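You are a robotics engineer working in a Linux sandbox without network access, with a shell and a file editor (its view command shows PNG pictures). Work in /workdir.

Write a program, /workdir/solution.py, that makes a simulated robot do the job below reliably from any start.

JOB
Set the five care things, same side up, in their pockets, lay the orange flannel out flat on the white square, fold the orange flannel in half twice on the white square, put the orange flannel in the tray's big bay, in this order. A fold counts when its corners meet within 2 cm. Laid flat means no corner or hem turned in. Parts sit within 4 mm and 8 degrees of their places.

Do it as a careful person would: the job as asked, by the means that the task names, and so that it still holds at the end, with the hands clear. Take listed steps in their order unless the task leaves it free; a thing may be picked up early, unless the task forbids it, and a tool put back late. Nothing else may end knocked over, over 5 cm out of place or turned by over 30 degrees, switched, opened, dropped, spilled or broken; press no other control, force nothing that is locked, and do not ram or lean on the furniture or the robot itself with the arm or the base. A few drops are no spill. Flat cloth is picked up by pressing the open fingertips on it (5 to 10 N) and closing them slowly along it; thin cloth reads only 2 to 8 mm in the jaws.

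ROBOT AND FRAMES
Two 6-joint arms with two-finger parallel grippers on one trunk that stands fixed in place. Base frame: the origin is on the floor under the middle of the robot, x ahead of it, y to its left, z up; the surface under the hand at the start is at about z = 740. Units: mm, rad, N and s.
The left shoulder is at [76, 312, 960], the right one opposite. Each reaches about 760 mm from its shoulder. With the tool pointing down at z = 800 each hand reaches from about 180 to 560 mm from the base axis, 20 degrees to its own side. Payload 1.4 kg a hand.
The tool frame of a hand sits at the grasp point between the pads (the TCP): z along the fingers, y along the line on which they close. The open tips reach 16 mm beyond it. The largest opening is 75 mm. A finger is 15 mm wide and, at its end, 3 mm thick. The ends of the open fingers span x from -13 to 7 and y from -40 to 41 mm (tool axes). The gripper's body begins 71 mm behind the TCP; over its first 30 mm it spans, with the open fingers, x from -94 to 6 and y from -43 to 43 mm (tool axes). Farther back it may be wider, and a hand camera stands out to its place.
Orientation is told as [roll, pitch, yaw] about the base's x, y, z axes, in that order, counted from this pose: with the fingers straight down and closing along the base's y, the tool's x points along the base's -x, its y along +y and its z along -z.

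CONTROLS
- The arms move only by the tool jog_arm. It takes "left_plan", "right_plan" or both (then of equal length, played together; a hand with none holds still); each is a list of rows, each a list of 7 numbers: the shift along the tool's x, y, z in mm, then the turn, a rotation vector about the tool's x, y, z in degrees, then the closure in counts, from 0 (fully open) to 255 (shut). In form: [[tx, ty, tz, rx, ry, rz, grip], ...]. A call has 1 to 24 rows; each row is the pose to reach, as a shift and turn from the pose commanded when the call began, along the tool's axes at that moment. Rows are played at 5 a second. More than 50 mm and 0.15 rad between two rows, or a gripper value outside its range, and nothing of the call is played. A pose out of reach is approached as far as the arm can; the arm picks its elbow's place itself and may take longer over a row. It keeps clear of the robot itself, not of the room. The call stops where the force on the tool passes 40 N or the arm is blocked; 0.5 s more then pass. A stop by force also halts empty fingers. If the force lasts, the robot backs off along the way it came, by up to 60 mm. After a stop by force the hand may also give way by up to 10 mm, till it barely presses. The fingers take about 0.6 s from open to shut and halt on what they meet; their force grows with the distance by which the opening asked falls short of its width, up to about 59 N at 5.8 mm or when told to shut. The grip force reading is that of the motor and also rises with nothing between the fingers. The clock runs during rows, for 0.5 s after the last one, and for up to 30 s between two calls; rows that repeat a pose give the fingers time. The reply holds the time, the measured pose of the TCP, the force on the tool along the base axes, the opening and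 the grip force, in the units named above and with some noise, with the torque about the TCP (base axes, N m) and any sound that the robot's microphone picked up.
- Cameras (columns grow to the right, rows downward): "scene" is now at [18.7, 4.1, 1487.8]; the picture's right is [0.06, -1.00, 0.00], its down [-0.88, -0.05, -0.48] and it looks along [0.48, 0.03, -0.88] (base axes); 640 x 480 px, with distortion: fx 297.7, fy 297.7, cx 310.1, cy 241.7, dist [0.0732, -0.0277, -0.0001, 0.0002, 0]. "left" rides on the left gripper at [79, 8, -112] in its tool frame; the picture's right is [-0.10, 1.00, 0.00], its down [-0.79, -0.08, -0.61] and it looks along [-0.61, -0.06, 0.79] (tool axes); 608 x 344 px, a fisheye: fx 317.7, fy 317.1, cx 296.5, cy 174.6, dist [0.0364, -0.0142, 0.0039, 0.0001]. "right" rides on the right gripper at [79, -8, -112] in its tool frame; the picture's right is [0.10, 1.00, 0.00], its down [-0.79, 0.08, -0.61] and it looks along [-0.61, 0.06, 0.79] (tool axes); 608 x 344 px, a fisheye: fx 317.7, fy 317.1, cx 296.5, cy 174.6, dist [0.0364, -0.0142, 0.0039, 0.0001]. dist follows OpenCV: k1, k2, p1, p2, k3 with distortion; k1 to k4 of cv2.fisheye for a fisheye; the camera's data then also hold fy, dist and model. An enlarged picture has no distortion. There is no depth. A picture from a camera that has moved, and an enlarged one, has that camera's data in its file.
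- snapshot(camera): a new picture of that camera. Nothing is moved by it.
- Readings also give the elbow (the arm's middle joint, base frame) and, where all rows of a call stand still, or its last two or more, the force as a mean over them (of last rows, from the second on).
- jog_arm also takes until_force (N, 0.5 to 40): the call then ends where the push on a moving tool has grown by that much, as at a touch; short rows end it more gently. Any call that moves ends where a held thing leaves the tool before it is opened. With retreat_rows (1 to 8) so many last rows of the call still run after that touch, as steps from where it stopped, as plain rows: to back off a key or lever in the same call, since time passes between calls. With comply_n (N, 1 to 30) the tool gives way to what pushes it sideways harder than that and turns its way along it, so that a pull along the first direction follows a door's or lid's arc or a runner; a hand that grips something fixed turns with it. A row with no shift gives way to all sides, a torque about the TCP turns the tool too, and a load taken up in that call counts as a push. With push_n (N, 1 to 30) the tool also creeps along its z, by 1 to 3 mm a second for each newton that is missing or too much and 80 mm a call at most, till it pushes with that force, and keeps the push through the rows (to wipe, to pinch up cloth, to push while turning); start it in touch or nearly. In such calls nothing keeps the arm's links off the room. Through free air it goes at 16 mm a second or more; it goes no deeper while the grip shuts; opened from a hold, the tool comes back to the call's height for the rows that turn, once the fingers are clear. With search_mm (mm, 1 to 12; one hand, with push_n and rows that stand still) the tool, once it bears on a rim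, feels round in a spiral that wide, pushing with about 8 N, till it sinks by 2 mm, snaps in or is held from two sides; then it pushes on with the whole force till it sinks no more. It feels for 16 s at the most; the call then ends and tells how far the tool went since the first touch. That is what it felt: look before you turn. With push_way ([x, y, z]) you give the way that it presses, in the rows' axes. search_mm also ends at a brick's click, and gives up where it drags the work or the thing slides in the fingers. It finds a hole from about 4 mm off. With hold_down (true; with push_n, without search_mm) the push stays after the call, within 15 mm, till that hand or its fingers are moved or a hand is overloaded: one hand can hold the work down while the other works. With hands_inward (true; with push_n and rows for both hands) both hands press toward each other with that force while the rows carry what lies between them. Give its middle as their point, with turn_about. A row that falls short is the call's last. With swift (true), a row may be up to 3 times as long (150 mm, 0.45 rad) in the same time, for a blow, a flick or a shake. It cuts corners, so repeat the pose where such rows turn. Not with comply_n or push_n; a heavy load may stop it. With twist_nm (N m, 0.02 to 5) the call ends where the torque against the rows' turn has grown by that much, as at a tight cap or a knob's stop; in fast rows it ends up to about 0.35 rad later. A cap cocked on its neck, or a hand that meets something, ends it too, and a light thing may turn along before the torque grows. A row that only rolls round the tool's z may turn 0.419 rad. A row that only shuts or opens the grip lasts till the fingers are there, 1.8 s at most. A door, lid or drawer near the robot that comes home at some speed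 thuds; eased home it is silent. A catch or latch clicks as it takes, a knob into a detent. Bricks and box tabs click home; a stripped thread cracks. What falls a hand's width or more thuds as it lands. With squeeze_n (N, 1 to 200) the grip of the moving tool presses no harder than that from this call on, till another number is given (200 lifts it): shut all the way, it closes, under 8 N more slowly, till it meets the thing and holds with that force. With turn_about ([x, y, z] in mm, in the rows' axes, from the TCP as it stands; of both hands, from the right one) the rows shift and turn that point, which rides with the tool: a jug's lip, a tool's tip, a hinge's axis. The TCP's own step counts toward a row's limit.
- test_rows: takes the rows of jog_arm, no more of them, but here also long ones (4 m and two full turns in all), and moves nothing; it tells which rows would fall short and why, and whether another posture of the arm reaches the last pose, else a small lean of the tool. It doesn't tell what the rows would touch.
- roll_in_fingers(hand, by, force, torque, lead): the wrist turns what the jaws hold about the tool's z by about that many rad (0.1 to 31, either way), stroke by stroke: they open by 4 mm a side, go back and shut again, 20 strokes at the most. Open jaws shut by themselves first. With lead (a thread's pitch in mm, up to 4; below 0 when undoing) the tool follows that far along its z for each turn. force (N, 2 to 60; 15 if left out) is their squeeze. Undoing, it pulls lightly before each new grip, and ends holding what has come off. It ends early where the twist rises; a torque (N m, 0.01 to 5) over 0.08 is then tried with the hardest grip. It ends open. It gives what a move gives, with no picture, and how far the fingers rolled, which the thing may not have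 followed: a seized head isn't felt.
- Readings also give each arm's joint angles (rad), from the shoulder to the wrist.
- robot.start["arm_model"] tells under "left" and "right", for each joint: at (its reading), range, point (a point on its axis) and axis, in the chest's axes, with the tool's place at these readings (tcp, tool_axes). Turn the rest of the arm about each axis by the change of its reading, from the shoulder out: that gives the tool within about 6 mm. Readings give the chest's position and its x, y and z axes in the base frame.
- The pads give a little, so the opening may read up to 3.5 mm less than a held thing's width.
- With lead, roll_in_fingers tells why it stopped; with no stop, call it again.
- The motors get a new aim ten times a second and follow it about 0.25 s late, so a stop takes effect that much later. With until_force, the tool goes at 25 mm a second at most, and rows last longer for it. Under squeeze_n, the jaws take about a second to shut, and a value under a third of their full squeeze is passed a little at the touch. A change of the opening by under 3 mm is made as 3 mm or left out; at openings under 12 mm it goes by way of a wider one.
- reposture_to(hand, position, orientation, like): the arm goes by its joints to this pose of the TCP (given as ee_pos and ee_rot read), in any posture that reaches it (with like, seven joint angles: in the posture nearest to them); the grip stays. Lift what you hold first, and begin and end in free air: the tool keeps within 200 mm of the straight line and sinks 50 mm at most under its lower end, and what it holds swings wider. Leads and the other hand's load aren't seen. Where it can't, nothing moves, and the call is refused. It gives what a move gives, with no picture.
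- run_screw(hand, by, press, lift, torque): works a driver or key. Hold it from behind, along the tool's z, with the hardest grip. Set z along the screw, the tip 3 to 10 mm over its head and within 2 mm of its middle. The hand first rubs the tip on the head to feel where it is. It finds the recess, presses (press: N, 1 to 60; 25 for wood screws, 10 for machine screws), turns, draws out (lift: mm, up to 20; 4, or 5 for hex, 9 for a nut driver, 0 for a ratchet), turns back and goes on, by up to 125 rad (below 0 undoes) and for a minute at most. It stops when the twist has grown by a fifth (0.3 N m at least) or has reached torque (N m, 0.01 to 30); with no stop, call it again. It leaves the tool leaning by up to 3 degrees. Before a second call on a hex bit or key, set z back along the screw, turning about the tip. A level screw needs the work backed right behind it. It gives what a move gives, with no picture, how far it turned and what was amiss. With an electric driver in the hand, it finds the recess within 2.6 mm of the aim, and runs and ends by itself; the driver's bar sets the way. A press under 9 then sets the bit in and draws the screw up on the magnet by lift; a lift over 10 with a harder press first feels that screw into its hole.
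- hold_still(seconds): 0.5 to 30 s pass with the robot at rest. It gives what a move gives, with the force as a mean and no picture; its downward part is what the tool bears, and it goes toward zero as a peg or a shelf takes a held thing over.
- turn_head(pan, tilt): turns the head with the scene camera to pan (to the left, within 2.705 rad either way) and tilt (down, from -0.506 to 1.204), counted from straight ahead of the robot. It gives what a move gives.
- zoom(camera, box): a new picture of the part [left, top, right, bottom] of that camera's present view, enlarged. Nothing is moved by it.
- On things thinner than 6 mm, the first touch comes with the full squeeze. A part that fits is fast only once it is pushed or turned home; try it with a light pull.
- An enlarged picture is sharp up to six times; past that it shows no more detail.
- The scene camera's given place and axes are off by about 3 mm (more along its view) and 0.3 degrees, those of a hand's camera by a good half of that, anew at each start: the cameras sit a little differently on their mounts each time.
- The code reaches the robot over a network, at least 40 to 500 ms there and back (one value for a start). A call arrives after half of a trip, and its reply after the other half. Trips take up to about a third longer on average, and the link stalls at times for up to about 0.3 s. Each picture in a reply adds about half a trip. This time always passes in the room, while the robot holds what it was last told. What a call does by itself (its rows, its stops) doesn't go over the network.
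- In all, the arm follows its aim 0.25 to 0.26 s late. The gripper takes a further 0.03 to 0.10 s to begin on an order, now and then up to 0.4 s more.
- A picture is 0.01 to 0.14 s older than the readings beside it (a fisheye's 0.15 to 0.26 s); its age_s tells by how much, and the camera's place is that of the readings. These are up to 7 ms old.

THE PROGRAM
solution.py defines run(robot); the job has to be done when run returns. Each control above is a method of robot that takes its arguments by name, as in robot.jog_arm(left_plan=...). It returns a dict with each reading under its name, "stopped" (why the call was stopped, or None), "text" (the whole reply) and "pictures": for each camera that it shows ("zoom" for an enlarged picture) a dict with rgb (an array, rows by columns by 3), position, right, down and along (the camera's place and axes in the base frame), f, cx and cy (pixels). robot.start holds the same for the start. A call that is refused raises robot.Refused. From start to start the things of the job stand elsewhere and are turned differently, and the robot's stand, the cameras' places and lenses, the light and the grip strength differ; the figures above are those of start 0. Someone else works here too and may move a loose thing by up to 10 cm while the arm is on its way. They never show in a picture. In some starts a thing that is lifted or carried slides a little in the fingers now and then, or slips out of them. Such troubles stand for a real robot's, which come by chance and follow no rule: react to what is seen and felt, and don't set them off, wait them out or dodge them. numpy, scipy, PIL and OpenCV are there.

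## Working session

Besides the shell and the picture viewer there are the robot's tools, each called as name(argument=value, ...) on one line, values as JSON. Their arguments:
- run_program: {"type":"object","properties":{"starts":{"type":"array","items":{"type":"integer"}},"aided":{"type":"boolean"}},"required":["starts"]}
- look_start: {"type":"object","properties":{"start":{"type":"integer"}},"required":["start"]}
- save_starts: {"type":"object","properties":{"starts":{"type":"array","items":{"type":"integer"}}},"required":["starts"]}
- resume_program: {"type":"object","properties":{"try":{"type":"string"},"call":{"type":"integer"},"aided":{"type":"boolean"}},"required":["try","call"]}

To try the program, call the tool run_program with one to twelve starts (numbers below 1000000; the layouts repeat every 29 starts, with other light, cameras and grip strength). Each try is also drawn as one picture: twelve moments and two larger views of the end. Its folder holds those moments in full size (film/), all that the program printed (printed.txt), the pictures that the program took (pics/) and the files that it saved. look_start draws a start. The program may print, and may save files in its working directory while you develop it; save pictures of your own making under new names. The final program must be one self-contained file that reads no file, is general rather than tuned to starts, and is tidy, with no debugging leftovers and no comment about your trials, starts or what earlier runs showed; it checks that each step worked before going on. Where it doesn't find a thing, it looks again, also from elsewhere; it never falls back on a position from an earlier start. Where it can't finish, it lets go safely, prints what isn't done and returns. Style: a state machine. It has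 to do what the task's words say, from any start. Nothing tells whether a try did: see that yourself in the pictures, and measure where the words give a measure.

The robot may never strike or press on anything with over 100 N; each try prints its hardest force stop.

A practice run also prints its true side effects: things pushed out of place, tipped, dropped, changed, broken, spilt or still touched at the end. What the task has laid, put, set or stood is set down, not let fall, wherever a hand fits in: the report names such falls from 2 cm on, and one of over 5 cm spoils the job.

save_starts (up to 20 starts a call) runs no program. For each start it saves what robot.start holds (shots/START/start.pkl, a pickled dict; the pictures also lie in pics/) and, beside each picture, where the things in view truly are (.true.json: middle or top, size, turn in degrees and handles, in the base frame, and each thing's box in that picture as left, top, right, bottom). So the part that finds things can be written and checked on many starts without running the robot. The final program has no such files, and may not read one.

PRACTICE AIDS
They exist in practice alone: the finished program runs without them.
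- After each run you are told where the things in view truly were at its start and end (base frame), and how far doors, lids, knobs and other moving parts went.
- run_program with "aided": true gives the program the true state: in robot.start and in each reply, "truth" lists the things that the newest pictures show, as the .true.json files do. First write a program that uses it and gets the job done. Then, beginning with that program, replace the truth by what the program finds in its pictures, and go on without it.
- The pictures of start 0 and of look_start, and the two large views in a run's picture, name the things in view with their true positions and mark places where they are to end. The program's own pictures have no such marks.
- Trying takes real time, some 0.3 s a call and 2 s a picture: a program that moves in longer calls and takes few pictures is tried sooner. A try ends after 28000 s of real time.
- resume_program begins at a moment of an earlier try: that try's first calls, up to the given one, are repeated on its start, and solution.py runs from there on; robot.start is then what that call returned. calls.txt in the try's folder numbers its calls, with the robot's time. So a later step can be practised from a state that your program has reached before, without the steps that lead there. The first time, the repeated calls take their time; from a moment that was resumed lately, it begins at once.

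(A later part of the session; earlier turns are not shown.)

```bash
cd /workdir && cat src/z_main.py src/i_hands.py src/k_flannel.py dev/log0.py dev/main.py dev/mk.sh
```

```text
class Job:
    """The state machine. Each state is a method that gives the next state, or None at the end."""

    LIMITS = {"find": 4, "plan": 60, "troubles": 14}

    def __init__(self, robot):
        self.link = Link(robot)
        self.head, self.hands = Head(self.link), Hands(self.link, None)
        self.table = self.survey = self.step = self.tray_home = None
        self.counts, self.drawn = {}, np.zeros(3)
        self.steps = ["set the care things in their pockets", "lay the flannel out flat", "fold the flannel once",
                      "fold the flannel again", "put the flannel in the bay"]

    def count(self, what, limit, complaint):
        self.counts[what] = self.counts.get(what, 0) + 1
        if self.counts[what] > limit:
            raise Stuck(complaint)

    def run(self):
        state = self.find
        while state:
            note('STATE', state.__name__, self.link.last['time_s'])  #D
            try:
                state = state()
            except Stuck as reason:
                print(f"Not done: {'; '.join(self.steps)} ({reason}).")
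                state = None

    def find(self):
        self.count("find", 3, "the tray or the square is not to be found")
        self.hands.park()
        fixtures = self.head.find_fixtures()
        if fixtures is None:
            return self.find
        self.table = self.hands.table = Table(*fixtures)
        self.survey = Survey(self.head, self.table)
        self.survey.all()
        for arm in self.hands.arms:
            self.hands.calibrate(arm)
        return self.plan

    def look(self):
        self.hands.park()
        self.survey.all()
        return self.plan

    def plan(self):
        self.count("plan", 26, "too many tries")
        things = [thing for thing in self.table.things if not thing.pocket]
        if not things:
            if len(self.table.things) == sum(len(kind.pockets) for kind in KINDS):
                return self.put_tray_back
            self.count("missing", 3, "a care thing is not to be found")
            return self.look
        things.sort(key=lambda thing: KINDS.index(thing.kind.upright))
        self.step = Planner(self.table, self.hands.arms).next_step(things)
        if self.step is None:
            self.count("no way", 2, "a care thing is out of reach")
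            return self.look
        self.hands.park(*[arm for arm in self.hands.arms if arm is not self.step.arm])
        return self.carry if isinstance(self.step, Leg) else self.drag

    def carry(self):
        leg = self.step
        note('LEG', leg.thing.kind.name, leg.arm.side, leg.grasps[0].tilt, leg.grasps[0].across, leg.pocket, leg.thing.T[:2, 3], leg.goal[:2, 3], leg.cost)  #D
        porter = Porter(self.hands, leg)
        try:
            porter.run()
        except Trouble as trouble:
            note('TROUBLE', trouble)  #D
            if porter.hold is None:
                self.table.mishaps.append((porter.origin[:2, 3], leg.headings[0]))
            porter.give_up()
        return self.look

    def drag(self):
        drag, table = self.step, self.table
        note('DRAG', drag.thing and drag.thing.kind.name, drag.on_top, drag.arm.side, drag.tool[:3, 3], drag.tool[:3, 2], drag.shift, drag.outcome[:2, 3])  #D
        if drag.thing:
            table.mishaps.append((drag.thing.T[:2, 3], None))
            drag.thing.sure = False
        try:
            if drag.on_top:
                self.hands.draw([drag], 5)
            else:
                self.hands.shove(drag)
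        except Trouble as trouble:
            note('TROUBLE', trouble)  #D
            return self.look
        if drag.thing:
            drag.thing.T = drag.outcome
            return self.look
        before = table.tray
        table.move_tray(drag.outcome)
        self.look()
        self.drawn += table.tray[:3, 3] - before[:3, 3]
        return self.plan

    def put_tray_back(self):
        if np.linalg.norm(self.drawn) > 25:
            self.step = Planner(self.table, self.hands.arms).tray_back(-self.drawn)
            if self.step:
                return self.drag
            note('CANNOT RESTORE', self.drawn)  #D
        self.steps.pop(0)
        return None


class Stuck(Exception):
    """The job can't be finished."""


def run(robot):
    Job(robot).run()
class Hands:
    """Moves of the two arms over the table, and what they learn from their own cameras."""

    TRAVEL = 85.0

    def __init__(self, link, table):
        self.link, self.table = link, table
        self.left, self.right = self.arms = [Arm(link, "left"), Arm(link, "right")]

    @staticmethod
    def parking(arm):
        return pose(tool_axes(arm.sign * 0.6), [225, arm.sign * 565, TABLE + 215])

    @staticmethod
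    def lowest(arm, T):
        return apply(T, hand_points(arm.opening))[:, 2].min() - TABLE

    def raised(self, arm, T, height):
        """The pose lifted till no part of the hand is below the height, and drawn in if that is out of reach."""
        lift = UP * max(0.0, height - self.lowest(arm, T))
        inward = unit([*(arm.kin.foot - T[:2, 3]), 0])
        for draw in (0, 15, 30, 50, 80, 120):
            for pitch in (0, 0.15, 0.3, 0.5):
                goal = arm.within_limits(nudged(T, [*(lift + inward * draw), *(np.cross(UP, inward) * pitch)]), 0.16)
                if arm.easy_joints(goal, 0.4) is not None:
                    return goal
        return T

    def way_to(self, arm, goal, height=TRAVEL):
        """Poses that lead the empty hand up, across and down to the goal."""
        here = arm.tool
        first, last = self.raised(arm, here, height), self.raised(arm, goal, height)
        a, b = arm.need_joints(first), arm.need_joints(last)
        across = [arm.true_pose(a + (b - a) * s) for s in np.linspace(0, 1, 2 + int(np.abs(b - a).max() / 0.3))[1:-1]]
        return [first] + [self.raised(arm, T, height) for T in across] + [last, goal]

    def travel(self, goals, rest=0, height=TRAVEL):
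        """Take one empty hand, or both, to their goals."""
        plans = {}
        for arm, goal in goals.items():
            *way, end = self.way_to(arm, goal, height)
            path = arm.path(way, 45)
            plans[arm] = (arm.poses(path + arm.path([end], 20, after=path[-1])), None)
        stopped = play(self.link, {arm: (poses + poses[-1:] * rest, None) for arm, (poses, _) in plans.items()})
        if stopped:
            raise Trouble(stopped)

    def park(self, *arms):
        """Take the hands aside, the one that is farther out first."""
        for arm in sorted(arms or self.arms, key=lambda arm: -arm.tip[0]):
            if np.linalg.norm(arm.tool[:3, 3] - self.parking(arm)[:3, 3]) > 40:
                self.travel({arm: self.parking(arm)}, 1)
                if arm.adrift:
                    arm.renew_aim()

    @staticmethod
    def back_off(arm, length):
        """Draw the fingers back along themselves, and a little up."""
        arm.play([shifted(arm.aim, (UP * 10 - arm.aim[:3, 2] * length) * s) for s in np.linspace(0.25, 1, 4)])

    def together(self, ways, step, rest=0, **options):
        """Move the hands through their goals in step with each other; gives the reason for a stop, if any."""
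        count = max(math.ceil(len(arm.path(way, step)) / len(way)) for arm, way in ways.items())
        plans = {arm: arm.poses(arm.path(way, step, count)) for arm, way in ways.items()}
        return play(self.link, {arm: (poses + poses[-1:] * rest, None) for arm, poses in plans.items()}, **options)

    def press(self, tools, force, rows=8):
        """Take the hands to just over these poses and press their fingertips down. Gives the options that keep the push."""
        for arm in sorted(tools, key=lambda arm: tools[arm][0, 3]):
            above = shifted(tools[arm], UP * 12)
            if np.linalg.norm(apply(above, HAND_BODY) - apply(arm.tool, HAND_BODY), axis=1).max() > 75:
                self.travel({arm: above}, 3)
            elif arm.move(above, step=15, rest=3):
                raise Trouble(f"the {arm.side} hand has met something")
        options = dict(push_n=force, push_way=[0, 0, 1] if len(tools) > 1 else [*tools][0].down())
        for _ in range(3):
            aims = {arm: shifted(arm.aim, (tool[:3, 3] - arm.tool[:3, 3]) * [0.8, 0.8, 0]) for arm, tool in tools.items()}
            heights = {arm: arm.tip[2] for arm in tools}
            stopped = play(self.link, {arm: ([aim] * rows, None) for arm, aim in aims.items()}, **options)
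            note('pressed', stopped, *[(arm.tip - apply(tool, TIP), arm.force) for arm, tool in tools.items()])  #D
            if stopped:
                raise Trouble(stopped)
            if all(arm.force[2] > 0.6 * force or arm.tip[2] > heights[arm] - 1 for arm in tools):
                break
        return options

    def draw(self, drags, force):
        """Press with the fingertips of one hand or of both, draw them along the table and lift them."""
        for drag in drags:
            drag.arm.grip = counts(drag.opening)
        options = self.press({drag.arm: drag.tool for drag in drags}, force)
        ends = {drag.arm: shifted(drag.tool, drag.shift + UP * (drag.arm.tool[2, 3] - drag.tool[2, 3])) for drag in drags}
        stopped = self.together({arm: [end] for arm, end in ends.items()}, 8, 3, **options)
        note('drawn', stopped, *[(arm.tool[:3, 3] - end[:3, 3], arm.force) for arm, end in ends.items()])  #D
        self.lift_off(ends, 55)

    def lift_off(self, arms, height):
        """End a push by going straight up."""
        rises = [*np.arange(8, height, 12), height, height]
        stopped = play(self.link, {arm: ([shifted(arm.aim, UP * rise) for rise in rises], None) for arm in arms})
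        for arm in arms:
            arm.allow_for_creep()
        return stopped

    def shove(self, drag):
        """Lower the fingertips behind something, push it along the table and take them away."""
        arm, above = drag.arm, shifted(drag.tool, UP * 30)
        arm.grip = counts(drag.opening)
        self.travel({arm: above})
        arm.settle(above, drag.tool, 3.0, 2)
        view = arm.picture()
        if drag.thing is None:
            self.sight_tray(arm, view)
        elif fit_thing(view, drag.thing.kind, drag.thing.T, (6, 6, 4, 0.02, 0.02, 0.15), 7.0)[1] < 0.3:
            raise Trouble(f"the {drag.thing.kind.name} is not where it was")
        arm.glide(above, drag.tool, until_force=8)
        note('behind', arm.tool[:3, 3] - drag.tool[:3, 3], self.link.last['stopped'])  #D
        if arm.tool[2, 3] - drag.tool[2, 3] < 7:
            arm.move(shifted(drag.tool, drag.shift), step=8, rest=3, lead=arm.offset, until_force=18 if drag.thing else 32)
        note('shoved', arm.tool[:3, 3] - drag.tool[:3, 3] - drag.shift, self.link.last['stopped'], arm.force)  #D
        back = -unit(drag.shift) * 9
        arm.play([shifted(arm.aim, back + UP * h) for h in (0, 0, 12, 30)])

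    def sight_tray(self, arm, view):
        camera = self.sight(arm, view, Edges())
        if camera is None:
            raise Trouble("the tray is not where it was")
        return camera

    def sight(self, arm, view, tape=TAPE, rough=False):
        """Measure the camera's pose against the tray and the square, and learn from it.
        Gives the measured pose, or None if too little of them was matched."""
        table = self.table
        hidden = hide_things(view, table.things, 12 if rough else 5)
        hidden |= cloth_mask(view, 4)

        def model(_, camera):
            return tape.moved(table.square) + tray_edges(table.tray, camera).moved(table.tray)

        def camera(x):
            return nudged(view.T, x, view.tool[:3, 3])

        spread = np.array([8, 8, 8, 0.06, 0.06, 0.06]) * (1 if rough else 0.4)
        reaches = (20, 16, 12) * rough + (10, 7, 5, 4, 3, 2, 1.5, 1, 1)
        x, info, share, count = fit_edges([(view, model, hidden)], lambda x, _: (np.eye(4), camera(x)), np.zeros(6),
                                          lambda x: x / spread, reaches)
        note('sight', arm.side, x[:3], np.degrees(x[3:]), share, count)  #D
        if share < (0.55 if len(tape) else 0.4) or count < 60:
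            return None
        measured = camera(x)
        arm.learn(view, measured, info)
        arm.place(view)
        return measured

    def calibrate(self, arm):
        """Look at the tray and the square from several postures, to learn the arm's errors."""
        square, tray = self.table.square[:3, 3], self.table.tray[:3, 3]
        own, other = (square, tray) if arm is self.left else (tray, square)
        middle = (2 * square + tray) / 3 if arm is self.left else (2 * square + tray) / 3 - [60, 0, 0]
        stations = [(own, 0, 0, 170), (own, -1.0, 0, 120), (own, 1.0, 0.1, 120), (own, 0.2, 0.45, 100),
                    (middle, 0.9 * arm.sign, 0, 110), (middle, -0.5 * arm.sign, 0.3, 110), (own, -0.3, -0.1, 150),
                    (own, 0.5, 0.2, 190), (own, -0.5, 0.2, 140)]
        for target, roll, tilt, height in stations:
            heading = arm.bearing(target) + roll
            goal = pose(tool_axes(heading, tilt), target + rot_z(heading) @ [-70 - 150 * tilt, 0, height])
            inward = unit([*(arm.kin.foot - goal[:2, 3]), 0])
            goals = [shifted(goal, inward * d) for d in range(0, 200, 25)]
            goal = next((T for T in goals if arm.comfortable(T) and T[0, 3] > 230), None)
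            if goal is not None and len(arm.sightings) < 6:
                self.travel({arm: goal}, 4, 100)
                self.sight(arm, arm.picture(), rough=len(arm.sightings) < 3)
        self.park(arm)
        if len(arm.sightings) < 3:
            raise Trouble(f"the {arm.side} hand's camera does not find the tray or the square")
def level(point, height=0.0):
    return np.array([point[0], point[1], TABLE + height])


def toward(angle):
    return rot_z(angle)[:, 0]


def angle_of(way):
    return math.atan2(way[1], way[0])


def across(way):
    """The level direction to the left of this one."""
    return np.cross(UP, way)


def enclosed(polygons):
    following = np.roll(polygons, -1, -2)
    return 0.5 * (polygons[..., 0] * following[..., 1] - polygons[..., 1] * following[..., 0]).sum(-1)


class Flannel:
    """The flannel as one picture shows it.

    outline: its edge, laid on the table, and pixels: where that shows;
    corners: the four that span most of it, near right, far right, far left and near left."""

    SIDE = 252.0
    CORNERS = np.array([[-1, -1, 0], [1, -1, 0], [1, 1, 0], [-1, 1, 0]]) / 2

    def __init__(self, view, height=1.5):
        self.view, mask = view, cloth_mask(view)
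        contours = cv2.findContours(cv2.morphologyEx(mask, cv2.MORPH_OPEN, np.ones((3, 3))), cv2.RETR_EXTERNAL, cv2.CHAIN_APPROX_NONE)[0]
        contours = sorted((c[:, 0].astype(float) for c in contours if len(c) > 120), key=len, reverse=True)
        if not contours:
            raise Trouble("the flannel is not to be seen")
        colours = tints(view)
        grey = np.uint8((colours[..., 1] < -0.13) & (colours[..., 2] < 0) & (mask == 0)) * 255
        hidden = cv2.morphologyEx(grey, cv2.MORPH_OPEN, np.ones((7, 7))) | getattr(view, "hidden", 0)
        pixels = np.vstack(contours)
        self.seen = view.inside(pixels, 3) & (sample(cv2.dilate(hidden, np.ones((9, 9))), pixels) == 0)
        self.points = view.on_plane(pixels, TABLE + height) - UP * height
        self.outline, self.pixels = self.points[:len(contours[0])], contours[0]
        self.area = abs(enclosed(self.outline))
        self.corners = self.widest_corners()
        self.middle = self.corners.mean(0)

    def widest_corners(self):
        hull = cv2.approxPolyDP(cv2.convexHull(np.float32(self.outline[:, :2])), 0.8, True)[:, 0].astype(float)
        if len(hull) < 4:
            raise Trouble("the flannel is not to be seen")
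        quads = hull[np.array(list(itertools.combinations(range(len(hull)), 4)))]
        quad = quads[np.abs(enclosed(quads)).argmax()]
        quad = quad if enclosed(quad) > 0 else quad[::-1]
        quad = max((np.roll(quad, i, 0) for i in range(4)), key=lambda q: (q * self.CORNERS[:, :2]).sum())
        return np.array([level(corner) for corner in quad])

    def corner(self, near, outward, reach=30.0):
        """The corner near a point that sticks out in the given direction; None if it doesn't show."""
        close = np.linalg.norm(self.points - near, axis=1) < reach
        best = np.where(close, self.points @ outward, -np.inf).argmax()
        found = close[best] and self.seen[best] and np.linalg.norm(self.points[best] - near) < reach - 3
        return self.points[best] if found else None

    def reach_from(self, point, way):
        """Where a line from the point along the way meets the outline."""
        offsets = self.outline - point
        near = np.abs(offsets @ across(way)) < 8
        if not near.any():
            raise Trouble("the flannel is not where it was")
        return point + way * (offsets[near] @ way).max()

    @property
    def outward(self):
        """For each corner, the way in which it points."""
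        corners = self.corners
        return np.array([unit(unit(corners[i] - corners[i - 1]) + unit(corners[i] - corners[i - 3])) for i in range(4)])

    @property
    def turn(self):
        offsets = self.corners - self.middle
        return math.atan2(np.cross(self.CORNERS, offsets)[:, 2].sum(), (self.CORNERS * offsets).sum())

    def slack(self, pair):
        """By how much two corners lie nearer to each other than those of the flat flannel."""
        return np.linalg.norm(np.diff(self.CORNERS[pair], axis=0)) * self.SIDE - np.linalg.norm(np.diff(self.corners[pair], axis=0))

    def is_flat(self, slack):
        """Whether it lies spread out, short of its full size by no more than the slack."""
        pairs = itertools.combinations(range(4), 2)
        return max(self.slack(list(pair)) for pair in pairs) < slack and self.area > (self.SIDE - slack) ** 2
import pickle, io
LOG=[]; NOTES=[]
_call=Link.call
def _logged(self,name,**k):
    r=_call(self,name,**k)
    rec={a:b for a,b in r.items() if a!='pictures'}
    if r.get('pictures'):
        rec['pictures']={c:{a:b for a,b in p.items() if a!='rgb'} for c,p in r['pictures'].items()}
    LOG.append((name,k,rec))
    return r
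Link.call=_logged
def note(*a):
    NOTES.append(f'[{len(LOG)}] '+' '.join(str(np.round(x,2).tolist()) if isinstance(x,(np.ndarray,np.floating,float)) else str(x) for x in a))
def dump(robot,extra=None):
    open('notes.txt','w').write('\n'.join(NOTES)+'\n')
    pickle.dump(({a:b for a,b in robot.start.items() if a!='pictures'},LOG,extra),open('log.pkl','wb'))
def guarded(body):
    def run(robot):
        try: body(robot)
        except Exception:
            import traceback; note(traceback.format_exc()); print('EXC')
        finally: dump(robot)
    return run
def truth_of(r,name):
    return [t for t in r['truth'] if name in t['name']]
def last_truth():
    for n,k,r in LOG[::-1]:
        if r.get('truth') and r.get('pictures'): return r['truth']
def true_miss(p):
    t=last_truth()
    if not t: return ''
    key=p.kind.name.split()[-1]; tray=[x for x in t if 'care tray' in x['name']]
    c=[x for x in t if key in x['name'] and 'goal' not in x['name']]
    if not c or not tray: return 'no truth'
    T=flat_pose(*tray[0]['centre'][:2],math.radians(tray[0]['yaw']))
    m=min((apply(inverse(T),x['centre'])-[*p.leg.pocket,POCKET_FLOOR+p.kind.height/2] for x in c),key=np.linalg.norm)
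    return 'TRUE '+str(m.round(1))
def true_cloth():
    t=last_truth(); c=[x for x in t or [] if 'orange' in x['name'] and 'own_corners' in x]
    if not c: return ''
    C=np.array(c[0]['own_corners']); g=lambda i,j:(C[j]-C[i])[:2].round().astype(int).tolist()
    if np.linalg.norm(C[0]-C[2])<90: return f'TRUE2 max {max(np.linalg.norm(a-b) for a in C for b in C):.0f} rel {g(0,1)} {g(0,2)} {g(0,3)} at {C[0].round().tolist()}'
    if np.linalg.norm(C[0]-C[1])<70: return f'TRUE1 gaps {g(0,1)} {g(3,2)} at {C[[0,3]].round().tolist()}'
    return 'TRUE '+str(C[:,:2].round().astype(int).tolist())
JOB=[]; BASE=[0]
def checkpoint(name):
    job=JOB[0]; robot=job.link.robot; job.link.robot=None
    import sys,types
    class P(pickle.Pickler):
        def persistent_id(s,o):
            if isinstance(o,Kind): return ('kind',KINDS.index(o.upright),o.upright.lying.index(o) if o is not o.upright else -1)
        def reducer_override(s,o):
            if type(o).__name__ in globals() and globals()[type(o).__name__] is type(o) and hasattr(o,'__dict__') and type(o).__name__!='Rotation':
                return (types.SimpleNamespace,(),{**o.__dict__,'_cls':type(o).__name__})
            return NotImplemented
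    P(open(f'ck_{name}.pkl','wb')).dump(job); job.link.robot=robot; note('checkpoint',name,BASE[0]+len(LOG))
def resume(robot,path):
    import types
    class U(pickle.Unpickler):
        def persistent_load(s,p): return KINDS[p[1]] if p[2]<0 else KINDS[p[1]].lying[p[2]]
        def find_class(s,m,n): return Box if n=='SimpleNamespace' else super().find_class(m,n)
    class Box:
        def __setstate__(s,d): d=dict(d); c=globals().get(d.pop('_cls')); s.__dict__.update(d); c and setattr(s,'__class__',c)
    job=U(open(path,'rb')).load(); job.link.robot=robot; JOB[:]=[job]; return job
def snap(p,r=110):
    JOB[0].head.close_up([level(p)+[x,y,0] for x in (-r*.75,r*.75) for y in (-r,r)]); note('snap',true_cloth())
def variant(first):
    import glob,os
    return int(os.path.basename(sorted(glob.glob('/workdir/runs/*'))[-1])[:3])-first
def own():
    JOB[0].head.overview()
    return np.array([x for x in last_truth() if 'orange' in x['name'] and 'own_corners' in x][0]['own_corners'])
def tipshot(arm,r=40):
    v=arm.picture(); u=v.project(arm.tip[None])[0]
    JOB[0].link.call('zoom',camera=arm.side,box=[int(u[0]-r*4/3),int(u[1]-r),int(u[0]+r*4/3),int(u[1]+r)])
def let_go(self):
    L=self.left; L.set_opening(24,4,2); L.move(shifted(L.tool,[-22,0,6]),shifted(L.tool,[-25,0,50]),step=8); self.hands.park()
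FILM=[]
def resume_any(robot,pattern):
    import glob
    p=np.array(list(robot.start['pictures'].values())[0]['position']); best=None
    for path in glob.glob('/workdir/runs/'+pattern):
        j=resume(robot,path); d=np.linalg.norm((inverse(j.head.error)@j.head.wide.T)[:3,3]-p)
        if best is None or d<best[0]: best=(d,path)
    note('resumed',best[1][14:],best[0]); return resume(robot,best[1])
def peek(arm,p,r=80):
    v=arm.picture(); u=v.project(np.array(p)[None])[0]; u=np.clip(u,[r,r],[608-r,344-r])
    JOB[0].link.call('zoom',camera=arm.side,box=[int(u[0]-r),int(u[1]-r),int(u[0]+r),int(u[1]+r)])
def wall(arm,p,along,name,r=60):
    v=arm.picture(); u=v.project(np.array(p)[None]+UP*8)[0]; u=np.clip(u,[r,r],[608-r,344-r])
    z=View(JOB[0].link.call('zoom',camera=arm.side,box=[int(u[0]-r),int(u[1]-r),int(u[0]+r),int(u[1]+r)])['pictures']['zoom'])
    z.T=v.T@inverse(v.read@v.mount)@z.T
    G=p+np.arange(-36,36,.25)[None,:,None]*along+np.arange(26,-10,-.25)[:,None,None]*UP
    im=np.ascontiguousarray(from_above(z,z.rgb,G)); im[104,::20]=255; im[100:108,::40]=255; im[::4,144]=255
    cv2.imwrite(f'w_{name}.png',im[...,::-1])
def truly():
    t=[x for x in last_truth() or [] if 'orange' in x['name'] and 'own_corners' in x]
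    return np.array(t[0]['own_corners']) if t else np.zeros((4,3))
run=guarded(run)
#!/bin/bash
cd /workdir; (for f in src/[a-y]_*.py; do cat $f; echo; echo; done; for f in "$@"; do cat $f; echo; done) > solution.py
python3 -m py_compile solution.py
```

```bash
cd /workdir && cat runs/127_start6/notes.txt | tail -20; cat src/e_arm.py
```

```text
[0] resumed 126_start6/ck_f2.pkl 0.0
[2] flannel [[263.0, 122.0], [388.0, 134.0], [355.0, 261.0], [249.0, 242.0]] [126, 120, 144, 131, 189, 180] 126 TRUE2 max 12 rel [3, -8] [2, -11] [1, -9] at [259.0, 135.0, 741.0]
[2] Traceback (most recent call last):
  File "solution.py", line 2605, in run
    try: body(robot)
         ~~~~^^^^^^^
  File "solution.py", line 2804, in run
    f.turn_packet(f.look()); j.hands.park(); fl=f.look(); checkpoint('packet')
    ~~~~~~~~~~~~~^^^^^^^^^^
  File "solution.py", line 2542, in turn_packet
    self.swing(holds, flannel.middle, places[:8], -math.pi / 2 - flannel.turn)
    ~~~~~~~~~~^^^^^^^^^^^^^^^^^^^^^^^^^^^^^^^^^^^^^^^^^^^^^^^^^^^^^^^^^^^^^^^^
  File "solution.py", line 2205, in swing
    raise Trouble("the flannel is out of reach")
<run_path>.Trouble: the flannel is out of reach

class Trouble(Exception):
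    """A step could not be done."""


def counts(opening):
    return float(np.clip(255 * (1 - opening / 75.0), 0, 255))


TIP = np.array([3.0, 0.0, 16.0])


def tips_at(point, yaw, tilt=0.0):
    """The tool's pose with the middle between the fingertips at the point."""
    R = tool_axes(yaw, tilt)
    return pose(R, np.asarray(point, float) - R @ TIP)


class Arm:
    """One arm. Its readings are off by unknown joint and mount errors, which it learns from its
    camera; all poses given to it and by it are the corrected ones."""

    SPREAD = np.array([0.03] * 6 + [7.0] * 3 + [2.0] * 3 + [0.003] * 3)
    FRICTION = np.array([0.002, 0.006, 0.005, 0.009, 0.01, 0.01])

    def __init__(self, link, side):
        self.link, self.side = link, side
        self.sign = 1 if side == "left" else -1
        self.kin = Kinematics(link.last, side)
        self.errors = np.zeros(len(self.SPREAD))
        self.sightings = []
        self.aim = self.read()
        self.mount = inverse(self.aim) @ View(link.last["pictures"][side]).T
        self.grip = counts(self.opening)
        self.offset, self.sense, self.table_colour = np.zeros(6), np.ones(6), None
        self.adrift, self.creep = False, -UP

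    @property
    def opening(self):
        return self.link.last[self.side + "_opening"]

    @property
    def joints(self):
        return np.array(self.link.last[self.side + "_joint angles"])[self.kin.used]

    @property
    def force(self):
        last = self.link.last
        return np.array(last.get(self.side + "_mean force", last[self.side + "_contact_force"]))

    @property
    def torque(self):
        return np.array(self.link.last[self.side + "_ft_torque"])

    @property
    def tip(self):
        return apply(self.tool, TIP)

    def down(self):
        """The way down, in the axes of the next call's rows."""
        return (-self.aim[2, :3]).round(4).tolist()

    def read(self):
        return reading_pose(self.link.last, self.side)

    def allow_for_creep(self):
        """A push moves the commanded pose on by a length that only the readings show."""
        self.aim = shifted(self.aim, self.creep * (self.creep @ (self.read()[:3, 3] - self.aim[:3, 3])))

    def renew_aim(self):
        """Stops and pushes leave the commanded pose uncertain; a move to a pose named outright makes it known again."""
        like = np.array(self.link.last[self.side + "_joint angles"], float)
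        angles = Rotation.from_matrix(self.aim[:3, :3] @ TOOL_DOWN).as_euler("xyz")
        try:
            self.link.call("reposture_to", hand=self.side, position=self.aim[:3, 3].tolist(), orientation=angles.tolist(),
                           like=like.tolist())
        except self.link.robot.Refused as refusal:
            note('REFUSED', refusal)  #D
            return
        self.adrift = False

    def sag(self, q):
        """How the wrist gives under the gripper's weight."""
        T, points, axes = self.kin.chain(q)
        moments = (np.cross(points[5] + 40 * T[:3, 2] - points, -UP) * axes).sum(1)
        return moments * np.array([0, 0, 0, 8e-5, 4e-5, 0])

    def correction(self, q, errors, sag=None):
        sag = self.sag(q) if sag is None else sag
        return pose(np.eye(3), errors[6:9]) @ self.kin.forward(q + errors[:6] + sag) @ inverse(self.kin.forward(q))

    @property
    def tool(self):
        return self.correction(self.joints, self.errors) @ self.read()

    def true_mount(self, errors):
        return nudged(self.mount, errors[9:])

    def picture(self):
        """A picture from the hand's camera, with its best known pose and the gripper masked."""
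        view = View(self.link.call("snapshot", camera=self.side)["pictures"][self.side])
        view.joints, view.read = self.joints, view.T @ inverse(self.mount)
        view.mount = self.mount
        view.hidden = gripper_mask(view, self.opening)
        view.table = self.table_colour = table_colour(view, self.table_colour)
        self.place(view)
        return view

    def place(self, view):
        view.tool = self.correction(view.joints, self.errors) @ view.read
        view.T = view.tool @ self.true_mount(self.errors)

    def learn(self, view, camera, info):
        """Take in a measured camera pose (info: its weight, for shifts and turns about the tool)."""
        spread = np.linalg.inv(info + 1e-6 * np.eye(6)) * 2 + np.diag([0.7] * 3 + [0.002] * 3) ** 2
        weight = np.linalg.cholesky(np.linalg.inv(spread)).T
        self.sightings.append((view.joints, self.sag(view.joints), view.read, camera, view.tool[:3, 3], weight))
        self.sightings = self.sightings[:8] + self.sightings[8:][-14:]
        for _ in range(2):
            info, pull = np.diag(self.SPREAD ** -2), -self.errors / self.SPREAD ** 2
            for q, sag, read, camera, about, weight in self.sightings:
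                tool = self.correction(q, self.errors, sag) @ read
                expected = tool @ self.true_mount(self.errors)
                step = camera @ inverse(expected)
                miss = weight @ np.concatenate([apply(step, about) - about, rotvec(step[:3, :3])])
                R, lever = tool[:3, :3], about - expected[:3, 3]
                J = np.zeros((6, len(self.errors)))
                J[:, :6] = self.kin.jacobian(q + self.errors[:6])[1]
                J[:3, 6:9], J[:3, 9:12], J[3:, 12:] = np.eye(3), R, R
                J[:3, 12:] = np.cross(R.T, lever).T
                J = weight @ J
                trust = 1 / (1 + miss @ miss / 36) if len(self.sightings) > 3 else 1.0
                info += trust * J.T @ J
                pull += trust * J.T @ miss
            self.errors = self.errors + np.linalg.solve(info, pull)

    def joints_for(self, goal):
        """The joint readings at which the tool truly stands at the goal, or None."""
        q = self.kin.solve(shifted(goal, -self.errors[6:9]), 0.1)
        if q is None:
            return None
        q = q - self.errors[:6] - self.sag(q)
        return q if q[2] > 0.3 and self.kin.within(q, 0.015) else None

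    def bearing(self, point):
        return math.atan2(point[1] - self.kin.foot[1], point[0] - self.kin.foot[0])

    def easy_joints(self, goal, bend=0.55):
        """The joint angles at the goal if it is in reach with room to spare in the elbow and the wrist."""
        q = self.kin.solve(shifted(goal, -self.errors[6:9]))
        if q is None:
            return None
        q = q - self.errors[:6]
        return q if q[2] > bend and self.kin.within(q, 0.07) else None

    def comfortable(self, goal, bend=0.62):
        return self.easy_joints(goal, bend) is not None

    def least_tilt(self, points, yaw, most=0.85, least=0.0):
        """The smallest tilt about the level closing line at which the fingertips reach all the points."""
        for tilt in np.arange(least, most + 0.01, 0.05):
            if all(self.comfortable(tips_at(p, yaw, tilt)) for p in points):
                return tilt
        return None

    def aim_joints(self):
        q = self.kin.solve(self.aim, 0.1)
        return self.joints if q is None else q

    def true_pose(self, q):
        return self.correction(q, self.errors) @ self.kin.forward(q)

    def path(self, goals, step, count=None, after=None):
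        """Joint readings along straight lines through the goals, about `step` mm apart."""
        q0 = self.aim_joints() if after is None else after
        p0 = self.true_pose(q0)[:3, 3]
        rows = []
        for goal in goals:
            q1 = self.need_joints(goal)
            turns = [self.kin.forward(q0 + (q1 - q0) * s)[:3, :3] for s in np.linspace(0, 1, 5)]
            turn = 4 * max(np.linalg.norm(rotvec(a.T @ b)) for a, b in zip(turns, turns[1:]))
            n = count or max(1, math.ceil(np.linalg.norm(goal[:3, 3] - p0) / step), math.ceil(turn / min(0.13, step / 200)))
            for s in np.arange(1, n) / n:
                q = q0 + (q1 - q0) * s
                R = self.true_pose(q)[:3, :3]
                straight = self.joints_for(pose(R, p0 + (goal[:3, 3] - p0) * s))
                rows.append(q if straight is None else straight)
            rows.append(q1)
            q0, p0 = q1, goal[:3, 3]
        return rows

    def poses(self, path):
        """The poses to command for a path, split where a step would be too long for one row."""
        poses, q0, T0 = [], self.aim_joints(), self.aim
        for q in path:
            T = self.kin.forward(q)
            n = max(math.ceil(np.linalg.norm(T[:3, 3] - T0[:3, 3]) / 47),
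                    math.ceil(np.linalg.norm(rotvec(T0[:3, :3].T @ T[:3, :3])) / 0.14))
            poses += [self.kin.forward(q0 + (q - q0) * i / n) for i in range(1, n)] + [T]
            q0, T0 = q, T
        return poses

    def rows(self, poses, grips=None):
        grips = [self.grip] * len(poses) if grips is None else grips
        steps = [inverse(self.aim) @ T for T in poses]
        return [[round(float(v), 3) for v in (*D[:3, 3], *np.degrees(rotvec(D[:3, :3])), g)] for D, g in zip(steps, grips)]

    def play(self, poses, grips=None, **options):
        """Command the poses; gives the reason for a stop, if any."""
        return play(self.link, {self: (poses, grips)}, **options)

    def move(self, *goals, step=40.0, rest=0, lead=0.0, **options):
        path = self.path(goals, step, after=self.aim_joints() - lead)
        poses = self.poses([q + lead for q in path])
        return self.play(poses + poses[-1:] * rest, **options)

    def need_joints(self, goal):
        q = self.joints_for(goal)
        if q is None:
            raise Trouble(f"the {self.side} hand does not reach {np.round(goal[:3, 3])}")
        return q

    def settle(self, goal, onward, tolerance=1.0, tries=4):
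        """Come to rest right on the goal, about to go on toward the pose `onward`.

        Friction holds each joint back from its command by an amount that stays the same as long as
        it moves the same way. So the arm takes a run-up, and learns by how much the command must lead."""
        target = self.need_joints(goal)
        way = self.need_joints(between(goal, onward, 10 / np.linalg.norm(onward[:3, 3] - goal[:3, 3]))) - target
        self.sense = np.where(np.abs(way) > 0.0008, np.sign(way), self.sense)
        run_up = self.sense * np.maximum(np.abs(way) * 1.3, self.FRICTION * 2 + 0.005)
        for attempt in range(tries):
            stopped = self.play(self.poses([target + self.lead - run_up * s for s in (1, 1, 0.6, 0.3, 0.1, 0, 0, 0, 0)]))
            if stopped:
                raise Trouble(stopped)
            reached = self.kin.solve(self.read(), 0.1)
            miss = inverse(goal) @ self.tool
            note('settle', miss[:3, 3], np.degrees(rotvec(miss[:3, :3])), (self.lead * 1000).round(), ((target - reached) * 1000).round(1), self.sense)  #D
            if reached is None or np.linalg.norm(miss[:2, 3]) + 0.4 * abs(miss[2, 3]) + 50 * np.linalg.norm(rotvec(miss[:3, :3])) < tolerance:
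                return
            self.offset = self.offset + np.clip(target - reached, -0.03, 0.03) * (0.9 if attempt == 0 else 0.6)

    @property
    def lead(self):
        return self.offset + self.FRICTION * self.sense

    def glide(self, start, goal, step=5.0, rest=2, **options):
        """Go on in a straight line from where the arm has settled."""
        n = max(1, math.ceil(np.linalg.norm(goal[:3, 3] - start[:3, 3]) / step))
        path = [self.need_joints(between(start, goal, min(1, i / n))) + self.lead for i in range(1, n + 1 + rest)]
        return self.play(self.poses(path), **options)

    def shut(self):
        """Shut the nearly closed jaws on cloth in one go, since the last bit of a gradual closing gets lost."""
        for attempt in range(3):
            if attempt:
                self.play([self.aim] * 2, [counts(6)] * 2)
            self.play([self.aim] * 3, [255.0] * 3, squeeze_n=200)
            note('shut', self.side, self.opening, self.link.last[self.side + "_grasp_force"], self.link.last['stopped'])  #D
            if self.link.last[self.side + "_grasp_force"] > 30:
                break

    def within_limits(self, aim, margin=0.03):
        """The pose to command instead of one for which joints would have to pass their ends."""
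        q = self.kin.solve(aim, 0.7)
        return aim if q is None else self.kin.forward(np.clip(q, self.kin.range[:, 0] + margin, self.kin.range[:, 1] - margin))

    def set_opening(self, opening, rows=1, rest=1, **options):
        grips = list(np.linspace(self.grip, counts(opening), rows + 1)[1:]) + [counts(opening)] * rest
        return self.play([self.aim] * len(grips), grips, **options)


def play(link, plans, **options):
    """Play the poses and grips of one arm or of both together, in as many calls as it takes."""
    length = max(len(poses) for poses, _ in plans.values())
    for first in range(0, length, 24):
        rows, ends = {}, {}
        for arm, (poses, grips) in plans.items():
            take = [min(i, len(poses) - 1) for i in range(first, min(length, first + 24))]
            rows[arm.side + "_plan"] = arm.rows([poses[i] for i in take], grips and [grips[i] for i in take])
            ends[arm] = poses[take[-1]]
        reply = link.call("jog_arm", **rows, **options)
        stopped = reply["stopped"] or ("a row fell short" if "hand out of reach" in reply["text"] else None)
        for arm, end in ends.items():
            arm.grip, arm.adrift = rows[arm.side + "_plan"][-1][6], arm.adrift or bool(stopped) or "push_n" in options
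            if "push_n" in options:
                arm.creep = arm.aim[:3, :3] @ options["push_way"]
            arm.aim = arm.read() if stopped else end
            if "push_n" in options:
                arm.allow_for_creep()
        if stopped:
            return stopped
    return None


class Link:
    """The calls to the robot, and its newest readings."""

    def __init__(self, robot):
        self.robot, self.last = robot, robot.start

    def call(self, name, **arguments):
        reply = getattr(self.robot, name)(**arguments)
        if "left_ee_pos" in reply:
            self.last = reply
        return reply
```

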